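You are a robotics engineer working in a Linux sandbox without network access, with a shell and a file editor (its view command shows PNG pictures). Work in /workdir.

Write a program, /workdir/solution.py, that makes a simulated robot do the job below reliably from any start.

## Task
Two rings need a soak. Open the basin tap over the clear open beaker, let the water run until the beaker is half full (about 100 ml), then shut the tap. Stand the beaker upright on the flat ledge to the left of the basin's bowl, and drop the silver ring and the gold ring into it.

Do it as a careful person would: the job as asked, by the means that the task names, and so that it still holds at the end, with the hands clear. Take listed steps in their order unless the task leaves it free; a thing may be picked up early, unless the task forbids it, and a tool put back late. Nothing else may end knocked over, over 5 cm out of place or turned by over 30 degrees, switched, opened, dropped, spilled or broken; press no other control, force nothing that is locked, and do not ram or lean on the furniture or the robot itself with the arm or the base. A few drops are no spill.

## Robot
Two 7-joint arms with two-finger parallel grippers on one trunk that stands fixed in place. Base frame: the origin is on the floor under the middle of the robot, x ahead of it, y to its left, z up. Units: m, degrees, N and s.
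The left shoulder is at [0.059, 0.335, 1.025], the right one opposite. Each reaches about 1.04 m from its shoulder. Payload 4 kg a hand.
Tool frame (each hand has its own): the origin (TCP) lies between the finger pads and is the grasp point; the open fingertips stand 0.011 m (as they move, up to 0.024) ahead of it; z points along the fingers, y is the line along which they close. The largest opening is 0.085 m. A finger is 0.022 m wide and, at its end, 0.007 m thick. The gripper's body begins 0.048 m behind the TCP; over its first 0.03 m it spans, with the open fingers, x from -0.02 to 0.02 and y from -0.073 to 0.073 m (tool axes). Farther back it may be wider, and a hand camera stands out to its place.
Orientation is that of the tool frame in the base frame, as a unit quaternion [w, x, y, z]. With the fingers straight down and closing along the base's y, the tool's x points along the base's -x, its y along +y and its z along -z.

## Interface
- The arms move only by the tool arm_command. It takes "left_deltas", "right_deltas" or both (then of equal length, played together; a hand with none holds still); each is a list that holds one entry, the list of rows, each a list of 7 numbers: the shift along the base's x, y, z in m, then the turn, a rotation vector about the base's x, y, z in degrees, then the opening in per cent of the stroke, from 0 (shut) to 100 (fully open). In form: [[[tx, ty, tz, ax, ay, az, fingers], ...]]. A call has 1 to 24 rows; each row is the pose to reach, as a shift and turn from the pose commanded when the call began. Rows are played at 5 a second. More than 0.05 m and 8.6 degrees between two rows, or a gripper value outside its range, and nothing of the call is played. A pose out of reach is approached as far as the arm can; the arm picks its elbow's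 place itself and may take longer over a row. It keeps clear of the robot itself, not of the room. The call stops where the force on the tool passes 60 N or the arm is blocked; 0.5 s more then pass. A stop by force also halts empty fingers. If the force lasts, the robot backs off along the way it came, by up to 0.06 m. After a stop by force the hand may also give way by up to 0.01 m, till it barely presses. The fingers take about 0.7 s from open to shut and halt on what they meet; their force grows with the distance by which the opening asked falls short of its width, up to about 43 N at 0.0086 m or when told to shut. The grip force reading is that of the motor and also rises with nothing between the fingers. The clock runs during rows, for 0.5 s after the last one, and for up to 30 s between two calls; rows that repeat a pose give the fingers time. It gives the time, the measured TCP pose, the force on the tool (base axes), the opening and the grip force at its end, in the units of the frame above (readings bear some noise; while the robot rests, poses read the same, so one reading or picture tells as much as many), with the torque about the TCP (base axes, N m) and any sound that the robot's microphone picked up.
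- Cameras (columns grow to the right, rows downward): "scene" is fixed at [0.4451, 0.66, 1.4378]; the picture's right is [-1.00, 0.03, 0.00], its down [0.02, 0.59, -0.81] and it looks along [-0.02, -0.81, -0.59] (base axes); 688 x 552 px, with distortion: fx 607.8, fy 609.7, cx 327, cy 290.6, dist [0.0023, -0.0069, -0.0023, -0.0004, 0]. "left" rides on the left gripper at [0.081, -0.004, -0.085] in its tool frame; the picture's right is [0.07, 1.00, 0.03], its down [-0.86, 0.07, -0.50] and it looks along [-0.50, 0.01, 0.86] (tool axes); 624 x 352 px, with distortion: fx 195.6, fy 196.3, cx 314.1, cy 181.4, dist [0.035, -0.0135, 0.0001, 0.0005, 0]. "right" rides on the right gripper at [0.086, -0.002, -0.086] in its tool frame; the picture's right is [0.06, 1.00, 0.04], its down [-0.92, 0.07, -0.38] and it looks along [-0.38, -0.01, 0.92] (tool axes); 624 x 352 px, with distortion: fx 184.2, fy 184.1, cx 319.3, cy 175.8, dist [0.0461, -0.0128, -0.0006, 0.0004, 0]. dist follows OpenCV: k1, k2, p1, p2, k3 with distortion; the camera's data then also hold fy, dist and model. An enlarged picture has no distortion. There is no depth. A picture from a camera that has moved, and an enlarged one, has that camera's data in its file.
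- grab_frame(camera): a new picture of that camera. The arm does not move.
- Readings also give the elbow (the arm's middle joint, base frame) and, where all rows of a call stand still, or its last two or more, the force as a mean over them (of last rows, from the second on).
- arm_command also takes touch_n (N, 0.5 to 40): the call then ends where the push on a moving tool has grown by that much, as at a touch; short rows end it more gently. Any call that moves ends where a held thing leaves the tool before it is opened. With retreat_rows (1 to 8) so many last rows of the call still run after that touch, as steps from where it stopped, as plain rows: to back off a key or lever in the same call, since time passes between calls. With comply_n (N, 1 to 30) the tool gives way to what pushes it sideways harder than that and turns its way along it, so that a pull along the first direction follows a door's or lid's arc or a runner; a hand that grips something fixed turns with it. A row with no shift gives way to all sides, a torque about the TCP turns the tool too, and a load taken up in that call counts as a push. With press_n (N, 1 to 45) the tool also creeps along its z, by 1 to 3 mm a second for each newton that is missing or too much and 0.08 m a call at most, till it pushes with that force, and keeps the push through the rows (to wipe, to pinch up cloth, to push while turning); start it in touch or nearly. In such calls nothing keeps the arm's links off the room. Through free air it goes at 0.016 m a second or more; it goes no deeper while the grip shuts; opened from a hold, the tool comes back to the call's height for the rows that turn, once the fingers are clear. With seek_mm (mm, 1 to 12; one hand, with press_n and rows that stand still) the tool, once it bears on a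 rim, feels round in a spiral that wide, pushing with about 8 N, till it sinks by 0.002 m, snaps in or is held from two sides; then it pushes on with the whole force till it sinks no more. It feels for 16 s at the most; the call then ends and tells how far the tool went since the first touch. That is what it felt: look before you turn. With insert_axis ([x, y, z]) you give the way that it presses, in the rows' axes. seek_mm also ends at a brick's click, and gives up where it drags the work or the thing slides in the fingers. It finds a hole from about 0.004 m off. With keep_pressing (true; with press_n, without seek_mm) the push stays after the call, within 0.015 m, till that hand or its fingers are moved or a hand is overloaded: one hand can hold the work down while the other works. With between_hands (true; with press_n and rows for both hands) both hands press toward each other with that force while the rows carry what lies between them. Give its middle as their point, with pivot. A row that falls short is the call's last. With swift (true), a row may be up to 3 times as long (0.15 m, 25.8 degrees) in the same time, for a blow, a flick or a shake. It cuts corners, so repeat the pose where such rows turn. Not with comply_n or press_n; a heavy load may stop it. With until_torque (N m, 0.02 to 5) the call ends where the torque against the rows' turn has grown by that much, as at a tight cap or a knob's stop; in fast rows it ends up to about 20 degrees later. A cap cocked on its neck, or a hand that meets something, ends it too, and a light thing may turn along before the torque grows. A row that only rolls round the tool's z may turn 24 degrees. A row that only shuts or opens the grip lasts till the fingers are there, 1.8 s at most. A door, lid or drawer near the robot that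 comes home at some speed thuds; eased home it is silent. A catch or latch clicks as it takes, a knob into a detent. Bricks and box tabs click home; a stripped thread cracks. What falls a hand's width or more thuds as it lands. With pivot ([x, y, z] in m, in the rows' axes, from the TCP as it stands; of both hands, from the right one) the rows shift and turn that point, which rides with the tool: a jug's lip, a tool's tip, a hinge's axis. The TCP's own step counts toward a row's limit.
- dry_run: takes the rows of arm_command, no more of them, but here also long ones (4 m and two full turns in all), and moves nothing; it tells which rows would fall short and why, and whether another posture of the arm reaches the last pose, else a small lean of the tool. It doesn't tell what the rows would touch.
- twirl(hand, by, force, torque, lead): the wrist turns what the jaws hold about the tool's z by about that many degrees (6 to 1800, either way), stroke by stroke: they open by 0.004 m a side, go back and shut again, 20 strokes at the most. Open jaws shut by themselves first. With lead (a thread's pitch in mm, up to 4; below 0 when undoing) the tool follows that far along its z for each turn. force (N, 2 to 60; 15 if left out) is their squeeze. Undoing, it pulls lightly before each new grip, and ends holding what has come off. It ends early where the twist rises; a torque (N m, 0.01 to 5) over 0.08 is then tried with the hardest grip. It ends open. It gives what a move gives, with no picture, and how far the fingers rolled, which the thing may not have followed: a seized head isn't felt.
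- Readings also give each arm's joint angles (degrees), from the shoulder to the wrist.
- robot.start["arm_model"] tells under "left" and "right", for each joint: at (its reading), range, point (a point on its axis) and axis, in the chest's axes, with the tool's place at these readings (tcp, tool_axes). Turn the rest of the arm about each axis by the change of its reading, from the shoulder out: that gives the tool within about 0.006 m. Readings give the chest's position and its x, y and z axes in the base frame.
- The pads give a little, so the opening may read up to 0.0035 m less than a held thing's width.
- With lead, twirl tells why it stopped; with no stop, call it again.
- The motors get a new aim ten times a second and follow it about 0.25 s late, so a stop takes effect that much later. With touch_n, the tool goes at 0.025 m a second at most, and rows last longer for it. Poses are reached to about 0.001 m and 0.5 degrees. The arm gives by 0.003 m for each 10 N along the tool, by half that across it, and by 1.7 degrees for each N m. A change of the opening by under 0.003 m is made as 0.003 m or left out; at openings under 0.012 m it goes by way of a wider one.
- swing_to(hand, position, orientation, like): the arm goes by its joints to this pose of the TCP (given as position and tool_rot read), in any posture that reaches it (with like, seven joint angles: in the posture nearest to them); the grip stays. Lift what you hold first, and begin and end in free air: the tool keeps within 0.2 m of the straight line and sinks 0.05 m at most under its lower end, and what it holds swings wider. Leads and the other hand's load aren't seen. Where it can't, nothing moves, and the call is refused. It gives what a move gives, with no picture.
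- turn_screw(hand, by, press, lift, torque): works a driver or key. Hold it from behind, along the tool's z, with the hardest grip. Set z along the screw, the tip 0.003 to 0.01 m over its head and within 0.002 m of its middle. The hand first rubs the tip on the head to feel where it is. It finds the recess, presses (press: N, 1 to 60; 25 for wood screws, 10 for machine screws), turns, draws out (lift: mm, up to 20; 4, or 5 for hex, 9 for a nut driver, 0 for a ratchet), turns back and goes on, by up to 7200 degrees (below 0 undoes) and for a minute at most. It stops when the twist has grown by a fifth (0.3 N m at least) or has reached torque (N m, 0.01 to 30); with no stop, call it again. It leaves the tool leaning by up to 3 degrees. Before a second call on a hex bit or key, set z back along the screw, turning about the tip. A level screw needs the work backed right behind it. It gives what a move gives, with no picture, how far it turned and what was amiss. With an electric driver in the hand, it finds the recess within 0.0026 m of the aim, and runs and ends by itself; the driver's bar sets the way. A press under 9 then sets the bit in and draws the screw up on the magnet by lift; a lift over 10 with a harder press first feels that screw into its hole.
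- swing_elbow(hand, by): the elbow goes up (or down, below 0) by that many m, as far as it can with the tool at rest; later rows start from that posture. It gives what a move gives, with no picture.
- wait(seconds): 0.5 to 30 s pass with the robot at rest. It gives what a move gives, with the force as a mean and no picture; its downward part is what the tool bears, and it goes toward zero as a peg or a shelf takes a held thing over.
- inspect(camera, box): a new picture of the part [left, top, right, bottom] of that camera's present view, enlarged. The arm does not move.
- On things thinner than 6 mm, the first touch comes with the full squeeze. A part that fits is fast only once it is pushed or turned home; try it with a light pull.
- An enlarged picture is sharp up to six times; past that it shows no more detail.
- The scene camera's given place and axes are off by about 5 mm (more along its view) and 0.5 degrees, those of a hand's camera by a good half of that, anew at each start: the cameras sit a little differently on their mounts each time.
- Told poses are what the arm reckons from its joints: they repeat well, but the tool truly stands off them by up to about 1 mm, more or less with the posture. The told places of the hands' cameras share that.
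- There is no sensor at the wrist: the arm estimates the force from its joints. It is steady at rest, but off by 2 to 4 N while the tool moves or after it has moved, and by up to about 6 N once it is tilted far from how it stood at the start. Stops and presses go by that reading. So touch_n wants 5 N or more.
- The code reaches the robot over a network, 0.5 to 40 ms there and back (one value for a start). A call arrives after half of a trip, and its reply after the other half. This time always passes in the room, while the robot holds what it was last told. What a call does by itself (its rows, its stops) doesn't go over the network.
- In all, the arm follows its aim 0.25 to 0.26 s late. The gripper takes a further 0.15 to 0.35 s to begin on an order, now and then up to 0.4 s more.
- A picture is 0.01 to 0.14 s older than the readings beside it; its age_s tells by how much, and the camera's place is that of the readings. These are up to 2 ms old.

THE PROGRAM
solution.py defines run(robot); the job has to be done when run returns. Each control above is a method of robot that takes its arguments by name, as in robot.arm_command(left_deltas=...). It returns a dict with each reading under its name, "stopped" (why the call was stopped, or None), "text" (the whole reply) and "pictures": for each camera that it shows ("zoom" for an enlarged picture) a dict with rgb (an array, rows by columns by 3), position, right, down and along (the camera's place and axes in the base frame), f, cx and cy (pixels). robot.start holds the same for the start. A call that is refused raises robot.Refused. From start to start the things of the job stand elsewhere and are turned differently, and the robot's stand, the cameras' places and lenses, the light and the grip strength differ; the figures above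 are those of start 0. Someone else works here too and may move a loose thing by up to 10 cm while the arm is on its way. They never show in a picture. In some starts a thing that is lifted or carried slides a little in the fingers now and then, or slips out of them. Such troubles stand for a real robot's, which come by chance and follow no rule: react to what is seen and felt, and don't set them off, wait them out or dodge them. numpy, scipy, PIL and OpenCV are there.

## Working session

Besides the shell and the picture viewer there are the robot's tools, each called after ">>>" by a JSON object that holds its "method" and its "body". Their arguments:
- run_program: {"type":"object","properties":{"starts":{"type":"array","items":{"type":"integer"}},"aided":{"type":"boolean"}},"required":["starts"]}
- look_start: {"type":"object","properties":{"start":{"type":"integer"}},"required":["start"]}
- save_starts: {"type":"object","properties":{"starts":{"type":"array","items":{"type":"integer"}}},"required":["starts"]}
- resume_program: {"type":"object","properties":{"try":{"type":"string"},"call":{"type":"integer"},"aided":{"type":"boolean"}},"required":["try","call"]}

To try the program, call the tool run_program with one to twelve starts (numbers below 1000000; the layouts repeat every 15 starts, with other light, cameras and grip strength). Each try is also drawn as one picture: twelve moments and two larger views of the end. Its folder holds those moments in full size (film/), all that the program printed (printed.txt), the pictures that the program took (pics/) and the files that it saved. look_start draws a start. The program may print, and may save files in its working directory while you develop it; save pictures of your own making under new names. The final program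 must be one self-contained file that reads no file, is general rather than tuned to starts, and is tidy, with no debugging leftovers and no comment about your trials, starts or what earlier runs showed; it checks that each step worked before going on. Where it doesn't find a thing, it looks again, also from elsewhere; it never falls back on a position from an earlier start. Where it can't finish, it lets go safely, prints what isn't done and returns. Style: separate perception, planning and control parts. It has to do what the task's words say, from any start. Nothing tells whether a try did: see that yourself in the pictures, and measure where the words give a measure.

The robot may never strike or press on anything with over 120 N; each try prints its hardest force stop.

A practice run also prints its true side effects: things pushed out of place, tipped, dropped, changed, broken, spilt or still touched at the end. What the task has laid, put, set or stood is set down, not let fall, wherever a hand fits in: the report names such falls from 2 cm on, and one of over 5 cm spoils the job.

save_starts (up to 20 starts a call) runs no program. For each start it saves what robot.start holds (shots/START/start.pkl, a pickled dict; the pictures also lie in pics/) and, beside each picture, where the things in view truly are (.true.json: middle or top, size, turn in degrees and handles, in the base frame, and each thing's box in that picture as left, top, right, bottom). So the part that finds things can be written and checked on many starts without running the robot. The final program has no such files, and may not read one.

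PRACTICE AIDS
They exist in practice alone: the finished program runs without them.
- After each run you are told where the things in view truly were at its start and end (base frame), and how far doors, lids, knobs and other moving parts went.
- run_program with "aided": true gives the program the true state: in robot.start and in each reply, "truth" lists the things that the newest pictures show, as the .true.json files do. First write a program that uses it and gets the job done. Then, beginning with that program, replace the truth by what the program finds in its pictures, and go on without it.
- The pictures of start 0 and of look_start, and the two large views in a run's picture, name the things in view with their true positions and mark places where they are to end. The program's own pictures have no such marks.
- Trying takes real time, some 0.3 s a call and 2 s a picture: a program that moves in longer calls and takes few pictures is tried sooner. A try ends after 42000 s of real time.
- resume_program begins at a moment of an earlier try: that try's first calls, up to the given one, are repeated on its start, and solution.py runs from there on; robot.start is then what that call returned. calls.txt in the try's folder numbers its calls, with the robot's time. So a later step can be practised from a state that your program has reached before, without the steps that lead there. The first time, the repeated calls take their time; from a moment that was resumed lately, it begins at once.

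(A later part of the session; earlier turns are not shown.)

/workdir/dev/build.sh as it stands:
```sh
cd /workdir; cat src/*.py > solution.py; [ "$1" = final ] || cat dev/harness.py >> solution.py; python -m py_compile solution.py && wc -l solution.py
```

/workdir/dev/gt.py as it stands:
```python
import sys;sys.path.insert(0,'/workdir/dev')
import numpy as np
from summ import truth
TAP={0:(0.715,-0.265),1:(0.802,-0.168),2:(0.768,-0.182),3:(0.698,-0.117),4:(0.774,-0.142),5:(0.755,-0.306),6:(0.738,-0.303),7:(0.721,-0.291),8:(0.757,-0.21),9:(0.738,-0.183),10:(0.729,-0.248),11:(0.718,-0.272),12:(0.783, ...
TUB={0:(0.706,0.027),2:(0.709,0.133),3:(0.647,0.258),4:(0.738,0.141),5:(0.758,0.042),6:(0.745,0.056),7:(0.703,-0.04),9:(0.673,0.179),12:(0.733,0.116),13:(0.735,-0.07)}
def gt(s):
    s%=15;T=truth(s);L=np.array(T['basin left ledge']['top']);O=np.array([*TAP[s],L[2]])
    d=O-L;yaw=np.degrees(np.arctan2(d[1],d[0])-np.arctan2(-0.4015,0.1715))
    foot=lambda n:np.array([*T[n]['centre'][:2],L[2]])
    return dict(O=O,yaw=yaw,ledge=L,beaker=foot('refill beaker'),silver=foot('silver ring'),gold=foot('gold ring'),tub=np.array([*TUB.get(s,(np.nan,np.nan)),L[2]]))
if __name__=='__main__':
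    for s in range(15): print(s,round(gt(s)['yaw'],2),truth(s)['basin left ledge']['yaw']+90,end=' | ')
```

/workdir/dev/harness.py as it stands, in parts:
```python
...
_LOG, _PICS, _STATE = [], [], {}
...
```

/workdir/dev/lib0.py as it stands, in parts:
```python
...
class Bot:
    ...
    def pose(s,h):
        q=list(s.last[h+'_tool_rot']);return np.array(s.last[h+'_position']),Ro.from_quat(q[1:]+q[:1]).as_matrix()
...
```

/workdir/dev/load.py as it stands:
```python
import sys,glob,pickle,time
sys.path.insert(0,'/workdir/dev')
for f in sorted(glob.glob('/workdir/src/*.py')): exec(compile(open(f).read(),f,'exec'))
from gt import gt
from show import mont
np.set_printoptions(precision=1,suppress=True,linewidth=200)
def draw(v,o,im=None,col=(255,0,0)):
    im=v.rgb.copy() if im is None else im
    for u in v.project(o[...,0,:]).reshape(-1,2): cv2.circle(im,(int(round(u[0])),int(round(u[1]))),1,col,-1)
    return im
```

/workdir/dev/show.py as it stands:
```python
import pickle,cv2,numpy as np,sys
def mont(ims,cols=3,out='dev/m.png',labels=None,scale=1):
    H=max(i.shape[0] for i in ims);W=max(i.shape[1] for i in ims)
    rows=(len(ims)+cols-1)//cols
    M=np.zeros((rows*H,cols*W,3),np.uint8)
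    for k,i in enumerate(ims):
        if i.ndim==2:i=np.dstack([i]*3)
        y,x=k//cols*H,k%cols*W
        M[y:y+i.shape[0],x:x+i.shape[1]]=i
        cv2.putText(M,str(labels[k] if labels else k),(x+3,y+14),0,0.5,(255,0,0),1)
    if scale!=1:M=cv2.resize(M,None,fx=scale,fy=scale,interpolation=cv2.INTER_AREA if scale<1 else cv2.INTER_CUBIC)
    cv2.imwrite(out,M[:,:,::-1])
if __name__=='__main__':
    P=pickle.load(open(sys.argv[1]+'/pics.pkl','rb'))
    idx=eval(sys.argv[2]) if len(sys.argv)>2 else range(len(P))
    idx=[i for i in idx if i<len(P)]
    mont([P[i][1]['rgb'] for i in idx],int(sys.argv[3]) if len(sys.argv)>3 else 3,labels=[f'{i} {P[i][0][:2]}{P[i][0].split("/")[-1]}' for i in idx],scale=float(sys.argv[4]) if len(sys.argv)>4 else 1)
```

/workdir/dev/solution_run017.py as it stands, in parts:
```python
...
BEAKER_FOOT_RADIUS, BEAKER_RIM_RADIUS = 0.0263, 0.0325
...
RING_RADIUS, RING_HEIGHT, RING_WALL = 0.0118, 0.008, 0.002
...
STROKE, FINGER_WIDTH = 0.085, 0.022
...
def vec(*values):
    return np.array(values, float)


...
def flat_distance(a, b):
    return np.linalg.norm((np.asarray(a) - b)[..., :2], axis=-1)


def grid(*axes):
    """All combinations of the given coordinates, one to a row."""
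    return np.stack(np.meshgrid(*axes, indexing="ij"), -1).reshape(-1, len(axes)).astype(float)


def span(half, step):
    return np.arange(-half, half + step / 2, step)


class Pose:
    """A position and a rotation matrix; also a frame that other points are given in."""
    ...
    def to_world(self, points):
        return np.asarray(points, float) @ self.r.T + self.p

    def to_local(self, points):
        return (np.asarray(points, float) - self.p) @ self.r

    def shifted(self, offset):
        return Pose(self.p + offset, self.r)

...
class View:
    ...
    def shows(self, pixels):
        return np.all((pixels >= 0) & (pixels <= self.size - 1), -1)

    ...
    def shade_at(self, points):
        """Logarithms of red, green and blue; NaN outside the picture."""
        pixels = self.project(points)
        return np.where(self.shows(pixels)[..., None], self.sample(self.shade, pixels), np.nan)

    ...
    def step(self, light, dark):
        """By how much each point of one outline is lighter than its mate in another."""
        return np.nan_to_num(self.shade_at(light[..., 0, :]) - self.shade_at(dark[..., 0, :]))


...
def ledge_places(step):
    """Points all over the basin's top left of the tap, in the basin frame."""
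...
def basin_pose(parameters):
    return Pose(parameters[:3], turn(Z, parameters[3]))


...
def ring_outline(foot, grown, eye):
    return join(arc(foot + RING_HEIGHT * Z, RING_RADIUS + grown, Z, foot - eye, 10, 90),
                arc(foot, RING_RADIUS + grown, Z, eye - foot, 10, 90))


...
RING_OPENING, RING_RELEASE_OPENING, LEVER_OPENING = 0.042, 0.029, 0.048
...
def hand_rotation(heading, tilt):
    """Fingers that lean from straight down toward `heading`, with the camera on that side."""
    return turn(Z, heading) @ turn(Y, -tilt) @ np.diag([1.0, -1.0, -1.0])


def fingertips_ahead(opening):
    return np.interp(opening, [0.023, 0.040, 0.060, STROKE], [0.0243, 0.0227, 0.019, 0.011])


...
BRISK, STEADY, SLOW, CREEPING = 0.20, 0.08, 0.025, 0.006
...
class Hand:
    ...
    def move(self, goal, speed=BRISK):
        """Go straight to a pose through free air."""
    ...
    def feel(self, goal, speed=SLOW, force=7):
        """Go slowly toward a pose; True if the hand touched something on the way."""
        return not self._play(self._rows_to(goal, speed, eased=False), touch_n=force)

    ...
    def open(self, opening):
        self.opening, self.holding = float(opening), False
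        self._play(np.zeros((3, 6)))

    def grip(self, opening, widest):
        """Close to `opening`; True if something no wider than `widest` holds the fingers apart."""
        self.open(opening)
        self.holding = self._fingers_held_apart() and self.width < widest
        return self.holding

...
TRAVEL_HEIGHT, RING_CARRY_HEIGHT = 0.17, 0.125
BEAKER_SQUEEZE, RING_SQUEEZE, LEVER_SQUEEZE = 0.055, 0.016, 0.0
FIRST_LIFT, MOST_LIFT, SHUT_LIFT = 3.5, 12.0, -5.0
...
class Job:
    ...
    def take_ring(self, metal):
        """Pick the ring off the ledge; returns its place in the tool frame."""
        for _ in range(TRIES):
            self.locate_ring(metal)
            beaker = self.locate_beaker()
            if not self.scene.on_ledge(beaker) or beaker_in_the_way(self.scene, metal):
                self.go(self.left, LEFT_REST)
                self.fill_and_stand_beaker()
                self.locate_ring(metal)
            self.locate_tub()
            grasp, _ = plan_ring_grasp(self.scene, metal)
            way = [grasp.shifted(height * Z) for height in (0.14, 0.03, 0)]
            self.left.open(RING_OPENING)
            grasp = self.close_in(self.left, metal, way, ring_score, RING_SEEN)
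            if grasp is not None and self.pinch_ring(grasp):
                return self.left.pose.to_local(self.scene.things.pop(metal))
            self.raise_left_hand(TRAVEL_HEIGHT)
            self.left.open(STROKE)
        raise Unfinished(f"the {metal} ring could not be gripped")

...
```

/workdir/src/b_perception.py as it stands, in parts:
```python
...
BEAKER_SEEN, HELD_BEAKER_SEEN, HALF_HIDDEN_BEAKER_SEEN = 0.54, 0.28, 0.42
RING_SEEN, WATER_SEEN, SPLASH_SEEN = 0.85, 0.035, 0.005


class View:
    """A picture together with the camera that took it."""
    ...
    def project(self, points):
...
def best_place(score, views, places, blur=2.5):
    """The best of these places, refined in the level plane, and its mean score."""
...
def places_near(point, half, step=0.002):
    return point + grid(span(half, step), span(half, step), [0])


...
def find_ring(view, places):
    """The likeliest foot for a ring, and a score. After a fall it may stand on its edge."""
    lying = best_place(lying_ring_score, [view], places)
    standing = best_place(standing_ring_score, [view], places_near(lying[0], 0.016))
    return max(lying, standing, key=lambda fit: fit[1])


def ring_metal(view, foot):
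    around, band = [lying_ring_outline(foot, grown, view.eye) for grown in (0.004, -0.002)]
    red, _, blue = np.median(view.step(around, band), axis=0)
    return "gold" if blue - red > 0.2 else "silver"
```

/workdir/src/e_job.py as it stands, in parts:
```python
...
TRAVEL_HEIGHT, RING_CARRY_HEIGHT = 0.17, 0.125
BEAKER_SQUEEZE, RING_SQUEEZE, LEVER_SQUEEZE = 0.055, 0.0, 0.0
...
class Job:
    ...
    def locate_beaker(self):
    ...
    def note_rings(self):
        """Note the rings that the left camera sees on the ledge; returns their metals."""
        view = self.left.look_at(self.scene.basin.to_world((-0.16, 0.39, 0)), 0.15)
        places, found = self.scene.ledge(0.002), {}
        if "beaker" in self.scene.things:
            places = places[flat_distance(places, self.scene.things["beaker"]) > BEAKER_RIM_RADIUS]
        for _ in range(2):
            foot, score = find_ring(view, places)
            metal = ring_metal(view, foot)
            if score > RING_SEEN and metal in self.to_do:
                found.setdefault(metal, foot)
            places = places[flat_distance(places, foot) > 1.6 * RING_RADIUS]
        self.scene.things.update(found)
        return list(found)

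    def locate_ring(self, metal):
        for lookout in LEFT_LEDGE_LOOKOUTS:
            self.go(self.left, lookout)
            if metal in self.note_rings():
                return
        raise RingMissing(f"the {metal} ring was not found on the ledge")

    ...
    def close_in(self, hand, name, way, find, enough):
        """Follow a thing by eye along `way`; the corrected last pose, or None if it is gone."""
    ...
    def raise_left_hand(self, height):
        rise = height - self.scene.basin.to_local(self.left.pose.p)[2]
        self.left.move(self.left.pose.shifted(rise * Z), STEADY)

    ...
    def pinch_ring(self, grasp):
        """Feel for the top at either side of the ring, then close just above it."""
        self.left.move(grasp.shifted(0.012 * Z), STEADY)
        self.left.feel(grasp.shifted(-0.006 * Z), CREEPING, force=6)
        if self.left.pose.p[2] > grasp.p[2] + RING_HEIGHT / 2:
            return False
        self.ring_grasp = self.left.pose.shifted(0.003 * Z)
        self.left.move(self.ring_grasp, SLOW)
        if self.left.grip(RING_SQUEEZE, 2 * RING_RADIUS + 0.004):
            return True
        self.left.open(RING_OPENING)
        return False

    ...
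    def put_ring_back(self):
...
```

```bash
cd /workdir && echo "grip readings, old squeeze:"; for d in runs/012_start3*; do grep "pinch_ring" $d/log.txt | grep -oE "w 0\.02[0-9]* [0-9.]+" | tr '\n' ';'; done; echo; echo "new:"; for d in runs/018_start*; do grep "pinch_ring" $d/log.txt | grep -oE "w 0\.0[0-2][0-9]* [0-9.]+" | tr '\n' ';'; echo; done
cat > dev/e1.py <<'E'
exec(open('/workdir/dev/load.py').read())
S=[]
for d in sorted(glob.glob('/workdir/runs/01[89]_start*')+glob.glob('/workdir/runs/01[12]_start*')+glob.glob('/workdir/runs/02[0-9]_start*')):
    try: P=pickle.load(open(d+'/pics.pkl','rb'))
    except Exception: continue
    for i,(n,p) in enumerate(P):
        if n[0]!='l' or not ('note_rings' in n or 'still_there' in n) or not p['truth']: continue
        T=p['truth'];T=T if isinstance(T,list) else sum((v if isinstance(v,list) else [v] for v in T.values()),[])
        for t in T:
            if 'ring' in t['name']:
                m=vec(*t['middle']);z=p['basin'][2];h=m[2]-z
                if not -0.002<h<0.018: continue
                v=View(p,p['corr']);u=v.project(m)
                if 'still_there' in n and np.linalg.norm(u-v.size/2)>70: continue
                if 'set_beaker_down' in n: continue
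                S.append((d[14:]+':%d'%i,t['name'].split()[0],h>0.008,vec(m[0],m[1],z),{k:p[k] for k in p if k not in('truth',)},'still' in n))
pickle.dump(S,open('/workdir/dev/rings.pkl','wb'))
print(len(S),'standing',sum(s[2] for s in S),'silver standing',sum(s[2] and s[1]=='silver' for s in S))
E
python dev/e1.py
cat > dev/e2.py <<'E'
exec(open('/workdir/dev/load.py').read())
from multiprocessing import Pool
S=pickle.load(open('/workdir/dev/rings.pkl','rb'))
def job(k):
    n,metal,st,f,p,close=S[k];v=View(p,p['corr'])
    a=best_place(lying_ring_score,[v],places_near(f,.02,.001 if close else .002));b=best_place(standing_ring_score,[v],places_near(a[0],.016))
    g,s=find_ring(v,places_near(f,.02,.001 if close else .002))
    u=v.project(f+.008*Z);h=int(.028*v.focal[0]/np.linalg.norm(f-v.eye))
    return a[1],b[1],flat_distance(a[0],f)*1000,flat_distance(b[0],f)*1000,flat_distance(g,f)*1000,s,ring_metal(v,g)==metal,cv2.resize(cv2.getRectSubPix(v.rgb,(2*h,2*h),(float(u[0]),float(u[1]))),(110,110)),g
if __name__=='__main__':
    with Pool(8) as p: R=p.map(job,range(len(S)))
    pickle.dump([r[-1] for r in R],open('/workdir/dev/ringfits.pkl','wb'))
    A=np.array([r[:7] for r in R],float);st=np.array([s[2] for s in S]);cl=np.array([s[5] for s in S])
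    np.set_printoptions(precision=2)
    for name,m in (('lying far',~st&~cl),('lying close',~st&cl),('stand far',st&~cl),('stand close',st&cl)):
        a=A[m];q=lambda x:np.percentile(x,[0,10,50,90,100])
        print(name,m.sum(),'\n  lying-standing',q(a[:,0]-a[:,1]),'score',q(a[:,5]),'\n  err lying',q(a[:,2]),'standing',q(a[:,3]),'chosen',q(a[:,4]),'metal ok',a[:,6].mean())
    K=np.argsort(-A[:,4])[:36]
    mont([R[k][7] for k in K],12,labels=['%s%.0f %.1f %.1f'%('S' if st[k] else 'L',A[k,4],A[k,0],A[k,1]) for k in K],scale=1)
E
timeout 500 python dev/e2.py
```

```text
grip readings, old squeeze:
w 0.0229 25.1;w 0.0221 25.3;w 0.0223 25.3;w 0.0235 41.6;w 0.0212 17.5;w 0.0241 20.9;w 0.0229 21.3;w 0.0239 21.5;
new:
w 0.0213 20.9;
w 0.0224 40.8;w 0.008 41.1;w 0.008 41.3;w 0.0231 41.1;w 0.008 40.4;
w 0.0212 38.0;w 0.0212 37.6;w 0.0236 37.8;w 0.0223 37.6;w 0.0223 37.7;w 0.0239 37.5;w 0.0232 37.8;w 0.0232 38.1;w 0.0239 37.8;w 0.0232 38.0;
w 0.0211 21.9;w 0.0079 21.1;w 0.0223 21.5;Traceback (most recent call last):
  File "/workdir/dev/e1.py", line 11, in <module>
    m=vec(*t['middle']);z=p['basin'][2];h=m[2]-z
           ~^^^^^^^^^^
KeyError: 'middle'
Traceback (most recent call last):
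  File "/workdir/dev/e2.py", line 3, in <module>
    S=pickle.load(open('/workdir/dev/rings.pkl','rb'))
                  ~~~~^^^^^^^^^^^^^^^^^^^^^^^^^^^^^^^
FileNotFoundError: [Errno 2] No such file or directory: '/workdir/dev/rings.pkl'
```

View /workdir/dev/m.png

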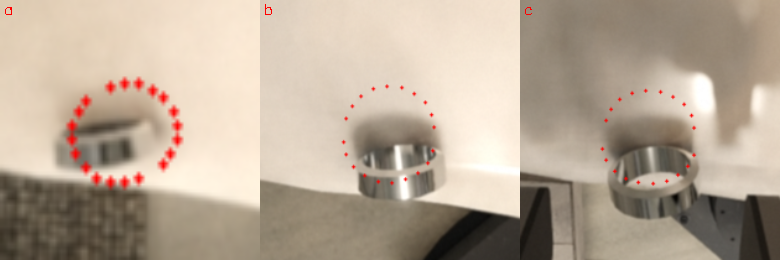

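```bash
cd /workdir && python - <<'E'
import pickle
P=pickle.load(open('runs/018_start62/pics.pkl','rb'));T=P[19][1]['truth']
T=T if isinstance(T,list) else sum(T.values(),[])
t=[t for t in T if 'ring' in t['name']][0];print(t)
k=[k for k,v in t.items() if isinstance(v,(list,tuple)) and len(v)==3 and 'size' not in k][0]
s=open('dev/e1.py').read().replace("t['middle']","t[%r]"%k);open('dev/e1.py','w').write(s)
E
python dev/e1.py && timeout 550 python dev/e2.py
```

```text
{'name': 'silver ring', 'centre': [0.491, 0.191, 0.84], 'size': [0.023, 0.023, 0.008], 'yaw': 77.0, 'tilt': 0, 'foot_top_z': [0.836, 0.844]}
258 standing 42 silver standing 18
lying far 122 
  lying-standing [-0.29  0.09  0.25  0.62  0.76] score [0.   1.2  1.42 1.5  1.53] 
  err lying [ 0.31  0.79  2.04  3.71 28.28] standing [ 0.37  2.94  5.73 12.33 51.28] chosen [ 0.31  0.79  2.04  3.82 51.28] metal ok 0.9754098360655737
lying close 94 
  lying-standing [-0.47 -0.05  0.17  0.41  0.82] score [0.86 1.17 1.36 1.47 1.6 ] 
  err lying [0.12 0.76 2.44 4.25 7.02] standing [ 2.39  4.87  8.23 11.97 23.21] chosen [ 0.12  1.03  3.12  9.4  13.74] metal ok 0.9787234042553191
stand far 38 
  lying-standing [-0.57 -0.39 -0.15  0.25  0.37] score [0.19 1.04 1.17 1.42 1.5 ] 
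  err lying [0.5  1.22 2.24 4.47 5.3 ] standing [ 0.3   0.97  3.99 22.82 23.92] chosen [ 0.3   0.75  3.15  5.26 22.81] metal ok 0.47368421052631576
stand close 4 
  lying-standing [-0.48 -0.43 -0.3  -0.22 -0.21] score [1.16 1.16 1.21 1.35 1.38] 
  err lying [1.98 2.23 4.44 7.15 7.61] standing [ 3.71  3.76  5.86  9.44 10.13] chosen [ 3.71  3.76  5.86  9.44 10.13] metal ok 0.5
```

View /workdir/dev/m.png

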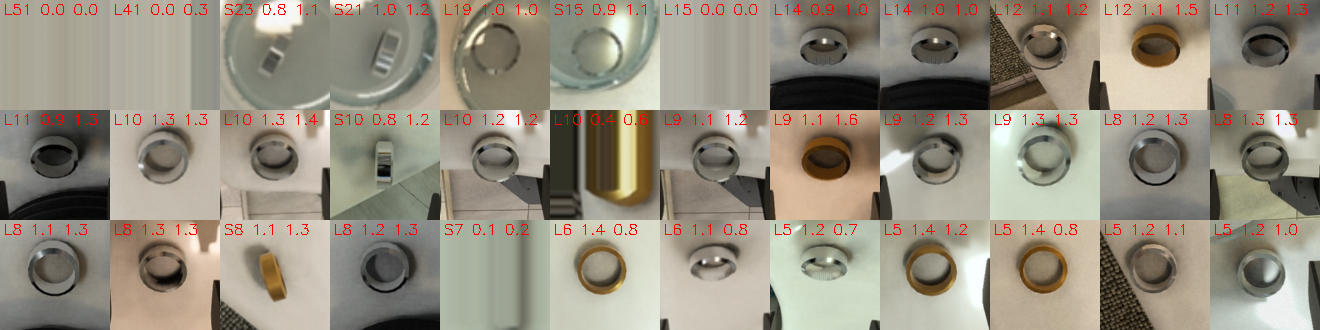

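```bash
cd /workdir && cat > dev/e3.py <<'E'
import sys,pickle
exec(open('/workdir/dev/solution_run017.py').read())
from multiprocessing import Pool
S=pickle.load(open('/workdir/dev/rings.pkl','rb'))
def metal2(view,foot,q):
    around=ring_outline(foot,0.004,view.eye)[:,0]
    points=foot+RING_HEIGHT*Z+grid(span(RING_RADIUS,.001),span(RING_RADIUS,.001),[0])
    points=points[flat_distance(points,foot)<RING_RADIUS]
    a,b=[view.shade_at(p)@vec(1,0,-1) for p in (points,around)]
    return np.nanpercentile(a,q)-np.nanmedian(b)
def job(k):
    n,metal,st,f,p,close=S[k];v=View(p,p['corr'])
    g,s=best_place(ring_score,[v],places_near(f,.015,.001 if close else .002))
    return s,flat_distance(g,f)*1000,ring_metal(v,g)==metal,*[metal2(v,g,q) for q in (75,85,92)]
if __name__=='__main__':
    with Pool(8) as p: A=np.array(p.map(job,range(len(S))),float)
    st=np.array([s[2] for s in S]);cl=np.array([s[5] for s in S]);gold=np.array([s[1]=='gold' for s in S])
    np.set_printoptions(precision=2,suppress=True,linewidth=200)
    print('standing far scores',np.sort(A[st&~cl,0]));print('standing close',A[st&cl,:2])
    seen=(A[:,0]>.6)&(A[:,1]<9)
    print('old metal ok: lying',A[seen&~st,2].mean(),'standing gold',A[seen&st&gold,2].mean())
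    for c in (3,4,5):
        print(c,'silver top',np.sort(A[seen&~gold,c])[-5:],'gold lying low',np.sort(A[seen&gold&~st,c])[:5],'gold standing low',np.sort(A[seen&gold&st,c])[:5])
E
python dev/e3.py
```

```text
standing far scores [0.15 0.83 0.84 0.86 0.86 0.89 0.91 0.92 0.93 0.94 0.95 0.96 0.97 0.98 0.98 1.01 1.01 1.02 1.03 1.04 1.05 1.05 1.06 1.06 1.08 1.08 1.11 1.11 1.12 1.12 1.13 1.15 1.15 1.17 1.18 1.19 1.22 1.22]
standing close [[1.05 6.09]
 [0.91 7.61]
 [0.89 1.98]
 [0.83 2.79]]
old metal ok: lying 1.0 standing gold 0.16666666666666666
3 silver top [0.11 0.11 0.13 0.13 0.14] gold lying low [0.29 0.31 0.31 0.32 0.32] gold standing low [0.53 0.53 0.59 0.6  0.62]
4 silver top [0.16 0.16 0.17 0.17 0.17] gold lying low [0.33 0.36 0.36 0.39 0.4 ] gold standing low [0.7  0.71 0.71 0.72 0.72]
5 silver top [0.18 0.19 0.19 0.2  0.2 ] gold lying low [0.35 0.4  0.4  0.44 0.45] gold standing low [0.76 0.76 0.76 0.77 0.77]
numpy/lib/_nanfunctions_impl.py:1406: RuntimeWarning: All-NaN slice encountered
  return _nanquantile_unchecked(
/workdir/dev/e3.py:10: RuntimeWarning: All-NaN slice encountered
  return np.nanpercentile(a,q)-np.nanmedian(b)
numpy/lib/_nanfunctions_impl.py:1406: RuntimeWarning: All-NaN slice encountered
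  return _nanquantile_unchecked(
```

```bash
cd /workdir && cp dev/src017/*.py src/ && cat > dev/e4.py <<'E'
import sys,pickle,glob,warnings
warnings.simplefilter('ignore')
exec(open('/workdir/dev/solution_run017.py').read())
from multiprocessing import Pool
def metal2(view,foot,q):
    around=ring_outline(foot,0.004,view.eye)[:,0]
    points=places_near(foot+RING_HEIGHT*Z,RING_RADIUS,.001)
    points=points[flat_distance(points,foot)<RING_RADIUS]
    a,b=[view.shade_at(p)@vec(1,0,-1) for p in (points,around)]
    return np.nanpercentile(a,q)-np.nanmedian(b)
def metal1(view,foot):
    around, band = [ring_outline(foot, grown, view.eye) for grown in (0.004, -0.002)]
    red, _, blue = np.median(view.step(around, band), axis=0);return blue-red
def job(d):
    out=[]
    for i,(n,p) in enumerate(pickle.load(open(d+'/pics.pkl','rb'))):
        if n[0]!='l' or not ('note_rings' in n or 'still_there' in n) or not p['truth']: continue
        T=p['truth'];T=T if isinstance(T,list) else sum(T.values(),[]);R=[t for t in T if 'ring' in t['name']]
        v=View(p,p['corr']);pl=basin_pose(p['basin']).to_world(ledge_places(.002));pl=pl[v.shows(v.project(pl))]
        if 'beaker' in p['things']: pl=pl[flat_distance(pl,p['things']['beaker'])>BEAKER_RIM_RADIUS]
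        for k in range(3):
            f,s=best_place(ring_score,[v],pl);pl=pl[flat_distance(pl,f)>1.6*RING_RADIUS]
            t=[t for t in R if flat_distance(vec(*t['centre']),f)<.011]
            out.append((d[14:]+':%d'%i,'still' in n,t[0]['name'][0] if t else '-',bool(t) and t[0]['tilt']>45 and t[0]['tilt']<135,s,metal1(v,f),metal2(v,f,85),n.split('/')[-2],min([flat_distance(vec(*t['centre']),f) for t in R]+[1])))
    return out
if __name__=='__main__':
    with Pool(8) as p: A=sum(p.map(job,sorted(glob.glob('/workdir/runs/01[128]_start*'))),[])
    np.set_printoptions(precision=2,suppress=True,linewidth=200)
    for close in (False,True):
        B=[a for a in A if a[1]==close];print('close' if close else 'far',len(B))
        print(' false',[(a[0][4:],round(a[4],2),round(a[8],3)) for a in sorted((a for a in B if a[2]=='-'),key=lambda a:-a[4])[:9]].__repr__().replace('np.float64',''))
        print(' lying low',np.sort([a[4] for a in B if a[2]!='-' and not a[3]])[:6],'standing low',np.sort([a[4] for a in B if a[3]])[:6])
        for c in (5,6): print(' metal',c,'silver',np.sort([a[c] for a in B if a[2]=='s'])[-4:],'gold lying',np.sort([a[c] for a in B if a[2]=='g' and not a[3]])[:4],'standing',np.sort([a[c] for a in B if a[2]=='g' and a[3]])[:3])
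E
timeout 560 python dev/e4.py
```

```text
far 306
 false [('start26:34', (0.82), (0.182)), ('start21:50', (0.8), (0.136)), ('start21:40', (0.73), (0.135)), ('start33:39', (0.72), (0.057)), ('start22:50', (0.71), (0.093)), ('start21:50', (0.7), (0.138)), ('start24:43', (0.7), (0.122)), ('start28:45', (0.69), (0.07)), ('start64:21', (0.69), (0.191))]
 lying low [1.1  1.15 1.18 1.19 1.2  1.22] standing low [0.83 0.84 0.86 0.89 0.91 0.94]
 metal 5 silver [0.06 0.07 0.07 0.08] gold lying [0.3  0.34 0.35 0.36] standing [0.04 0.05 0.05]
 metal 6 silver [0.11 0.11 0.11 0.12] gold lying [0.33 0.33 0.36 0.36] standing [0.7  0.71 0.71]
close 306
 false [('start33:54', (0.97), (0.023)), ('start64:11', (0.9), (0.085)), ('start23:51', (0.86), (0.024)), ('start64:76', (0.85), (0.021)), ('start64:64', (0.83), (0.032)), ('start64:70', (0.8), (0.031)), ('start33:53', (0.77), (0.064)), ('start23:51', (0.77), (0.033)), ('start28:50', (0.75), (0.035))]
 lying low [0.47 0.55 0.58 0.6  0.72 0.83] standing low [0.83 0.89 0.93 1.05]
 metal 5 silver [0.16 0.17 0.18 0.18] gold lying [0.02 0.03 0.04 0.08] standing [0.03 0.05]
 metal 6 silver [0.17 0.17 0.17 0.17] gold lying [0.1  0.49 0.51 0.51] standing [0.76 0.81]
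```

```bash
cd /workdir && python - <<'E'
def rep(f,a,b):
    s=open(f).read();assert s.count(a)==1,(f,a,s.count(a));open(f,'w').write(s.replace(a,b))
P,J='src/b_perception.py','src/e_job.py'
rep(P,'''    around, band = [ring_outline(foot, grown, view.eye) for grown in (0.004, -0.002)]
    red, _, blue = np.median(view.step(around, band), axis=0)
    return "gold" if blue - red > 0.2 else "silver"
''','''    """Told by the ring's yellowest part, since after a fall it may stand on its edge."""
    disc = places_near(foot + RING_HEIGHT * Z, RING_RADIUS, 0.001)
    disc = disc[flat_distance(disc, foot) < RING_RADIUS]
    white = np.nanmedian(view.shade_at(ring_outline(foot, 0.004, view.eye)[:, 0]) @ YELLOW)
    return "gold" if np.nanpercentile(view.shade_at(disc) @ YELLOW, 85) > white + 0.22 else "silver"
''')
rep(P,'''RING_SEEN, WATER_SEEN, SPLASH_SEEN = 0.85, 0.035, 0.005
''','''RING_SEEN, RING_SEEN_AGAIN = 0.85, 0.75
WATER_SEEN, SPLASH_SEEN = 0.035, 0.005

YELLOW = vec(1, 0, -1)
''')
rep(J,'way, ring_score, RING_SEEN)','way, ring_score, RING_SEEN_AGAIN)')
rep(J,'''            metal = ring_metal(view, foot)
            if score > RING_SEEN and metal in self.to_do:
''','''            if score < RING_SEEN:
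                metal = None
''') if False else None
rep(J,'''            metal = ring_metal(view, foot)
            if score > RING_SEEN and metal in self.to_do:
''','''            metal = ring_metal(view, foot) if score > RING_SEEN else None
            if metal in self.to_do:
''')
rep(J,'BEAKER_SQUEEZE, RING_SQUEEZE, LEVER_SQUEEZE = 0.055, 0.016, 0.0','BEAKER_SQUEEZE, RING_SQUEEZES, LEVER_SQUEEZE = 0.055, (0.016, 0.0), 0.0')
rep(J,'''        if self.left.grip(RING_SQUEEZE, 2 * RING_RADIUS + 0.004):
''','''        # A ring that stands on its edge may be caught by its faces, which are much closer together.
        if any(self.left.grip(squeeze, 2 * RING_RADIUS + 0.004) for squeeze in RING_SQUEEZES):
''')
E
cat > dev/edge2.py <<'E'

# ---- practice only: stand each ring on edge before it is fetched
_drop = Job.drop_ring
def _stand_first(self, metal):
    L, S = self.left, self.scene
    rng = np.random.default_rng(int(abs(L.pose.p[0]) * 1e6) + len(metal))
    try:
        self.locate_ring(metal); self.locate_beaker()
        def g(h):
            r = hand_rotation(S.yaw + h, -35)
            return Pose(S.things[metal] + 0.001 * Z - r @ vec(0.009, 0, fingertips_ahead(RING_OPENING)), r)
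        merit = lambda p: S.merit('left', [p, p.shifted(0.05 * Z), p.shifted(0.14 * Z)], RING_OPENING, metal)
        grasp = g(max(span(75, 15), key=lambda h: merit(g(h)) - 4e-5 * abs(h))); assert merit(grasp) > 0.003
        L.open(RING_OPENING)
        grasp = self.close_in(L, metal, [grasp.shifted(h * Z) for h in (0.14, 0.03, 0)], ring_score, RING_SEEN)
        assert grasp is not None and self.pinch_ring(grasp)
        mid = L.pose.to_local(S.things.pop(metal) + 0.004 * Z) * vec(1, 0, 1)
        self.raise_left_hand(TRAVEL_HEIGHT)
        poses = []
        for _ in range(200):
            f = S.basin.to_world(vec(rng.uniform(-0.235, -0.14), rng.uniform(0.43, 0.50), 0)); r = hand_rotation(S.yaw + rng.uniform(-20, 30), 55)
            if flat_distance(f, S.things['beaker']) > 0.09: poses.append(Pose(f + RING_RADIUS * Z - r @ mid, r))
        p = max(poses, key=merit)
        L.move(p.shifted(0.14 * Z)); L.move(p.shifted(0.008 * Z), STEADY); L.feel(p.shifted(-0.008 * Z), CREEPING, 6)
        L.move(L.pose.shifted(0.002 * Z), SLOW); L.open(L.width + 0.005); L.open(RING_OPENING)
        L.move(L.pose.shifted(0.04 * Z), SLOW)
    except (Unfinished, AssertionError) as e:
        print(metal, 'set-up failed', repr(e)[:40]); self.put_ring_back()
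    self.raise_left_hand(TRAVEL_HEIGHT); L.open(STROKE)
    n0, l0 = len(_PICS), len(_LOG)
    try: _drop(self, metal)
    finally:
        T = _PICS[n0][1]['truth']; T = T if isinstance(T, list) else sum(T.values(), [])
        import re
        print(metal, 'tilt', [t['tilt'] for t in T if t['name'] == metal + ' ring'], 'widths', [w for l in _LOG[l0:] if 'pinch_ring' in l for w in re.findall(r'w (0\.0[0-2]?\d*) ', l) if float(w) < .03], 'slips', sum('left the tool' in l for l in _LOG[l0:]))
Job.drop_ring = _stand_first
E
sh dev/build.sh final; awk 'length>100' solution.py; diff dev/solution_run017.py solution.py; sh dev/build.sh && cat dev/edge2.py >> solution.py && python -m py_compile solution.py
```

```text
1271 solution.py
176c176,179
< RING_SEEN, WATER_SEEN, SPLASH_SEEN = 0.85, 0.035, 0.005
---
> RING_SEEN, RING_SEEN_AGAIN = 0.85, 0.75
> WATER_SEEN, SPLASH_SEEN = 0.035, 0.005
> 
> YELLOW = vec(1, 0, -1)
498,500c501,505
<     around, band = [ring_outline(foot, grown, view.eye) for grown in (0.004, -0.002)]
<     red, _, blue = np.median(view.step(around, band), axis=0)
<     return "gold" if blue - red > 0.2 else "silver"
---
>     """Told by the ring's yellowest part, since after a fall it may stand on its edge."""
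>     disc = places_near(foot + RING_HEIGHT * Z, RING_RADIUS, 0.001)
>     disc = disc[flat_distance(disc, foot) < RING_RADIUS]
>     white = np.nanmedian(view.shade_at(ring_outline(foot, 0.004, view.eye)[:, 0]) @ YELLOW)
>     return "gold" if np.nanpercentile(view.shade_at(disc) @ YELLOW, 85) > white + 0.22 else "silver"
873c878
< BEAKER_SQUEEZE, RING_SQUEEZE, LEVER_SQUEEZE = 0.055, 0.016, 0.0
---
> BEAKER_SQUEEZE, RING_SQUEEZES, LEVER_SQUEEZE = 0.055, (0.016, 0.0), 0.0
985,986c990,991
<             metal = ring_metal(view, foot)
<             if score > RING_SEEN and metal in self.to_do:
---
>             metal = ring_metal(view, foot) if score > RING_SEEN else None
>             if metal in self.to_do:
1210c1215
<             grasp = self.close_in(self.left, metal, way, ring_score, RING_SEEN)
---
>             grasp = self.close_in(self.left, metal, way, ring_score, RING_SEEN_AGAIN)
1225c1230,1231
<         if self.left.grip(RING_SQUEEZE, 2 * RING_RADIUS + 0.004):
---
>         # A ring that stands on its edge may be caught by its faces, which are much closer together.
>         if any(self.left.grip(squeeze, 2 * RING_RADIUS + 0.004) for squeeze in RING_SQUEEZES):
1329 solution.py
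```

>>> {"method": "run_program", "body": {"starts": [76,77,79,80,83,87], "aided": true}}

```text
start 76: the program ran to its end; ended at 266 s after 184 calls; force stops 0; side effects: none; picture: runs/019_start76/film.png
truly, at the start (base frame, m): refill beaker middle [0.592, 0.13, 0.879], turned 11.0 degrees; basin left ledge top [0.592, 0.215, 0.839], turned -85.0 degrees; silver ring middle [0.555, 0.263, 0.843], turned -53.0 degrees; gold ring middle [0.638, 0.291, 0.843], turned -79.0 degrees; basin tap middle [0.769, -0.157, 0.944], turned to -0.0 degrees (shut 0.0, open 28.0); hanging caddy middle [0.751, 0.486, 1.222], turned -85.0 degrees; tooth mug middle [0.765, -0.043, 0.892], turned -118.0 degrees; black tub lid middle [0.754, 0.108, 0.955], turned -69.0 degrees; basin tap heat control middle [0.802, -0.168, 0.925], turned to -24.0 degrees (shut -45.0, open 45.0); ribbed black tub middle [0.754, 0.108, 0.893], turned -69.0 degrees; soap dispenser pump middle [0.826, -0.312, 1.001], slid to -0.0 (shut 0.0, open 0.013)
truly, at the end (base frame, m): refill beaker middle [0.613, 0.156, 0.879], turned 12.0 degrees; basin left ledge top [0.592, 0.215, 0.839], turned -85.0 degrees; gold ring middle [0.606, 0.157, 0.852], turned -53.0 degrees; tooth mug middle [0.765, -0.043, 0.892], turned -118.0 degrees; basin tap middle [0.769, -0.157, 0.944], turned to -0.0 degrees (shut 0.0, open 28.0); basin tap heat control middle [0.802, -0.168, 0.925], turned to -24.2 degrees (shut -45.0, open 45.0); black tub lid middle [0.754, 0.108, 0.955], turned -69.0 degrees; ribbed black tub middle [0.754, 0.108, 0.893], turned -69.0 degrees; basin plug middle [0.805, -0.236, 0.85], turned -143.0 degrees; soap dispenser pump middle [0.826, -0.312, 1.001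], slid to -0.0 (shut 0.0, open 0.013); hanging caddy middle [0.751, 0.486, 1.222], turned -85.0 degrees; soap dispenser middle [0.822, -0.322, 0.91], turned 156.0 degrees
truly, parts that move: basin tap turns from 0 (shut) to 28 (open) degrees: -0 at the start, -0 to 2.9 on the way, -0 at the end; basin tap heat control turns from -45 (shut) to 45 (open) degrees: -24 at the start, -24.4 to -24 on the way, -24.2 at the end; soap dispenser pump slides from 0 (shut) to 13 (open) mm: -0 at the start, -0 to -0 on the way, -0 at the end
silver tilt [90] widths ['0.0226'] slips 0
gold set-up failed AssertionError()
gold tilt [0] widths ['0.0218'] slips 0
water 98.8 pics 66

start 77: the program ran to its end; ended at 284 s after 186 calls; force stops 0; side effects: none; picture: runs/019_start77/film.png
truly, at the start (base frame, m): refill beaker middle [0.591, 0.173, 0.876], turned 178.0 degrees; basin left ledge top [0.549, 0.196, 0.836], turned -83.0 degrees; silver ring middle [0.494, 0.201, 0.84], turned 78.0 degrees; gold ring middle [0.594, 0.285, 0.84], turned -93.0 degrees; basin tap middle [0.735, -0.172, 0.941], turned to -0.0 degrees (shut 0.0, open 28.0); black tub lid middle [0.709, 0.133, 0.952], turned -92.0 degrees
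truly, at the end (base frame, m): refill beaker middle [0.584, 0.14, 0.876], turned -164.0 degrees; basin left ledge top [0.549, 0.196, 0.836], turned -83.0 degrees; gold ring middle [0.57, 0.143, 0.851], turned -96.0 degrees; basin tap middle [0.735, -0.172, 0.941], turned to 0.0 degrees (shut 0.0, open 28.0); tooth mug middle [0.739, -0.063, 0.888], turned -63.0 degrees; basin tap heat control middle [0.768, -0.182, 0.922], turned to -22.6 degrees (shut -45.0, open 45.0); black tub lid middle [0.709, 0.133, 0.952], turned -92.0 degrees; ribbed black tub middle [0.709, 0.133, 0.89], turned -92.0 degrees; basin plug middle [0.767, -0.239, 0.847], turned -56.0 degrees; soap dispenser pump middle [0.796, -0.32, 0.998], slid to -0.0 (shut 0.0, open 0.013); hanging caddy middle [0.701, 0.471, 1.219], turned -83.0 degrees; soap dispenser middle [0.798, -0.331, 0.906], turned -165.0 degrees
truly, parts that move: basin tap turns from 0 (shut) to 28 (open) degrees: -0 at the start, -0 to 3.1 on the way, 0 at the end; basin tap heat control turns from -45 (shut) to 45 (open) degrees: -24 at the start, -24 to -22.6 on the way, -22.6 at the end; soap dispenser pump slides from 0 (shut) to 13 (open) mm: -0 at the start, -0 to -0 on the way, -0 at the end
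silver tilt [90] widths ['0.016', '0.008'] slips 0
gold set-up failed AssertionError()
gold tilt [0] widths ['0.0239'] slips 0
water 102.1 pics 65

start 79: the program ran to its end; ended at 294 s after 201 calls; force stops 0; side effects: none; picture: runs/019_start79/film.png
truly, at the start (base frame, m): refill beaker middle [0.615, 0.176, 0.869], turned 51.0 degrees; basin left ledge top [0.577, 0.248, 0.829], turned -86.0 degrees; silver ring middle [0.555, 0.35, 0.833], turned 16.0 degrees; gold ring middle [0.65, 0.287, 0.833], turned 57.0 degrees; basin tap middle [0.742, -0.13, 0.934], turned to -0.0 degrees (shut 0.0, open 28.0)
truly, at the end (base frame, m): refill beaker middle [0.562, 0.226, 0.869], turned 86.0 degrees; basin left ledge top [0.577, 0.248, 0.829], turned -86.0 degrees; gold ring middle [0.567, 0.229, 0.842], turned 116.0 degrees; basin tap middle [0.742, -0.13, 0.934], turned to -0.0 degrees (shut 0.0, open 28.0); tooth mug middle [0.764, -0.026, 0.881], turned -40.0 degrees; basin tap heat control middle [0.774, -0.142, 0.915], turned to -24.1 degrees (shut -45.0, open 45.0); black tub lid middle [0.738, 0.141, 0.945], turned -114.0 degrees; ribbed black tub middle [0.738, 0.141, 0.883], turned -114.0 degrees; basin plug middle [0.754, -0.214, 0.84], turned -132.0 degrees; soap dispenser pump middle [0.754, -0.318, 0.991], slid to -0.0 (shut 0.0, open 0.013); hanging caddy middle [0.746, 0.514, 1.212], turned -86.0 degrees; soap dispenser middle [0.754, -0.329, 0.899], turned -177.0 degrees
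truly, parts that move: basin tap turns from 0 (shut) to 28 (open) degrees: -0 at the start, -0 to 3.2 on the way, -0 at the end; basin tap heat control turns from -45 (shut) to 45 (open) degrees: -24 at the start, -24.4 to -24 on the way, -24.1 at the end; soap dispenser pump slides from 0 (shut) to 13 (open) mm: -0 at the start, -0 to -0 on the way, -0 at the end
silver tilt [180] widths ['0.0223', '0.0228'] slips 1
gold set-up failed AssertionError()
gold tilt [0] widths ['0.0221'] slips 0
water 102.1 pics 70

start 80: the program ran to its end; ended at 277 s after 193 calls; force stops 0; side effects: none; picture: runs/019_start80/film.png
truly, at the start (base frame, m): refill beaker middle [0.581, 0.052, 0.865], turned -150.0 degrees; basin left ledge top [0.622, 0.111, 0.825], turned -95.0 degrees; silver ring middle [0.558, 0.183, 0.829], turned 109.0 degrees; gold ring middle [0.684, 0.183, 0.829], turned -144.0 degrees; black tub lid middle [0.758, 0.042, 0.941], turned -84.0 degrees; ribbed black tub middle [0.758, 0.042, 0.879], turned -84.0 degrees
truly, at the end (base frame, m): refill beaker middle [0.618, 0.07, 0.865], turned -150.0 degrees; basin left ledge top [0.622, 0.111, 0.825], turned -95.0 degrees; gold ring middle [0.623, 0.058, 0.841], turned 117.0 degrees; basin tap middle [0.725, -0.289, 0.93], turned to -0.0 degrees (shut 0.0, open 28.0); tooth mug middle [0.752, -0.147, 0.877], turned -61.0 degrees; basin tap heat control middle [0.755, -0.306, 0.911], turned to -23.6 degrees (shut -45.0, open 45.0); basin plug middle [0.734, -0.358, 0.836], turned -114.0 degrees; black tub lid middle [0.758, 0.042, 0.941], turned -84.0 degrees; ribbed black tub middle [0.758, 0.042, 0.879], turned -84.0 degrees; hanging caddy middle [0.829, 0.347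, 1.208], turned -95.0 degrees; soap dispenser pump middle [0.704, -0.524, 0.987], slid to -0.0 (shut 0.0, open 0.013); soap dispenser middle [0.715, -0.528, 0.895], turned -113.0 degrees
truly, parts that move: basin tap turns from 0 (shut) to 28 (open) degrees: -0 at the start, -0 to 2.6 on the way, -0 at the end; basin tap heat control turns from -45 (shut) to 45 (open) degrees: -24 at the start, -24 to -23.4 on the way, -23.6 at the end; soap dispenser pump slides from 0 (shut) to 13 (open) mm: -0 at the start, -0 to -0 on the way, -0 at the end
silver tilt [] widths ['0.0222'] slips 0
gold set-up failed AssertionError()
gold tilt [0] widths ['0.0238'] slips 0
water 98.8 pics 70

start 83: the program ran to its end; ended at 350 s after 228 calls; force stops 0; side effects: none; picture: runs/019_start83/film.png
truly, at the start (base frame, m): refill beaker middle [0.562, 0.086, 0.874], turned -171.0 degrees; basin left ledge top [0.585, 0.191, 0.834], turned -90.0 degrees; silver ring middle [0.531, 0.272, 0.838], turned -71.0 degrees; gold ring middle [0.576, 0.298, 0.838], turned 11.0 degrees; basin tap middle [0.726, -0.197, 0.939], turned to -0.0 degrees (shut 0.0, open 28.0); basin tap heat control middle [0.757, -0.211, 0.92], turned to -24.0 degrees (shut -45.0, open 45.0); tooth mug middle [0.721, -0.053, 0.886], turned -120.0 degrees; soap dispenser pump middle [0.747, -0.402, 0.996], slid to -0.0 (shut 0.0, open 0.013); black tub lid middle [0.722, 0.107, 0.95], turned -36.0 degrees; basin plug middle [0.745, -0.284, 0.845], turned -41.0 degrees
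truly, at the end (base frame, m): refill beaker middle [0.587, 0.172, 0.874], turned -125.0 degrees; basin left ledge top [0.585, 0.191, 0.834], turned -90.0 degrees; gold ring middle [0.585, 0.172, 0.857], turned -19.0 degrees; tooth mug middle [0.721, -0.053, 0.886], turned -120.0 degrees; basin tap middle [0.726, -0.197, 0.939], turned to -0.0 degrees (shut 0.0, open 28.0); basin tap heat control middle [0.757, -0.211, 0.92], turned to -24.5 degrees (shut -45.0, open 45.0); black tub lid middle [0.722, 0.107, 0.95], turned -36.0 degrees; ribbed black tub middle [0.722, 0.107, 0.888], turned -36.0 degrees; basin plug middle [0.745, -0.284, 0.845], turned -41.0 degrees; hanging caddy middle [0.769, 0.446, 1.217], turned -90.0 degrees; soap dispenser pump middle [0.747, -0.402, 0.996], slid to -0.0 (shut 0.0, open 0.013); soap dispenser middle [0.752, -0.412, 0.904], turned -155.0 degrees
truly, parts that move: basin tap turns from 0 (shut) to 28 (open) degrees: -0 at the start, -0 to 3.1 on the way, -0 at the end; basin tap heat control turns from -45 (shut) to 45 (open) degrees: -24 at the start, -24.6 to -24 on the way, -24.5 at the end; soap dispenser pump slides from 0 (shut) to 13 (open) mm: -0 at the start, -0 to -0 on the way, -0 at the end
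silver tilt [90] widths ['0.0164', '0.0082', '0.0211'] slips 1
gold tilt [90] widths ['0.0156', '0.0082'] slips 0
water 100.8 pics 75

start 87: the program ran to its end; ended at 297 s after 197 calls; force stops 0; side effects: silver ring on the floor; picture: runs/019_start87/film.png
truly, at the start (base frame, m): refill beaker middle [0.546, 0.13, 0.86], turned 75.0 degrees; basin left ledge top [0.581, 0.233, 0.82], turned -86.0 degrees; silver ring middle [0.508, 0.294, 0.824], turned 157.0 degrees; gold ring middle [0.65, 0.279, 0.824], turned -41.0 degrees; basin tap middle [0.751, -0.143, 0.925], turned to -0.0 degrees (shut 0.0, open 28.0); black tub lid middle [0.733, 0.116, 0.936], turned -53.0 degrees; basin tap heat control middle [0.783, -0.154, 0.906], turned to -24.0 degrees (shut -45.0, open 45.0); tooth mug middle [0.787, -0.049, 0.873], turned -82.0 degrees; ribbed black tub middle [0.733, 0.116, 0.874], turned -53.0 degrees; soap dispenser pump middle [0.752, -0.345, 0.982], slid to -0.0 (shut 0.0, open 0.013)
truly, at the end (base frame, m): refill beaker middle [0.57, 0.192, 0.86], turned 75.0 degrees; basin left ledge top [0.581, 0.233, 0.82], turned -86.0 degrees; gold ring middle [0.572, 0.194, 0.828], turned -108.0 degrees; basin tap middle [0.751, -0.143, 0.925], turned to -0.0 degrees (shut 0.0, open 28.0); black tub lid middle [0.733, 0.116, 0.936], turned -53.0 degrees; tooth mug middle [0.787, -0.049, 0.873], turned -82.0 degrees; basin tap heat control middle [0.783, -0.154, 0.906], turned to -23.5 degrees (shut -45.0, open 45.0); ribbed black tub middle [0.733, 0.116, 0.874], turned -53.0 degrees; basin plug middle [0.769, -0.214, 0.831], turned -95.0 degrees; soap dispenser pump middle [0.752, -0.345, 0.982], slid to -0.0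 (shut 0.0, open 0.013); hanging caddy middle [0.746, 0.501, 1.203], turned -86.0 degrees; soap dispenser middle [0.758, -0.354, 0.891], turned -149.0 degrees
truly, parts that move: basin tap turns from 0 (shut) to 28 (open) degrees: -0 at the start, -0 to 3.1 on the way, -0 at the end; basin tap heat control turns from -45 (shut) to 45 (open) degrees: -24 at the start, -24 to -23.5 on the way, -23.5 at the end; soap dispenser pump slides from 0 (shut) to 13 (open) mm: -0 at the start, -0 to -0 on the way, -0 at the end
silver tilt [90] widths ['0.0224'] slips 1
Going on, although the silver ring was not found on the ledge.
gold set-up failed AssertionError()
gold tilt [0] widths ['0.0224'] slips 0
Not done: dropping in the silver ring.
water 100.8 pics 70
```

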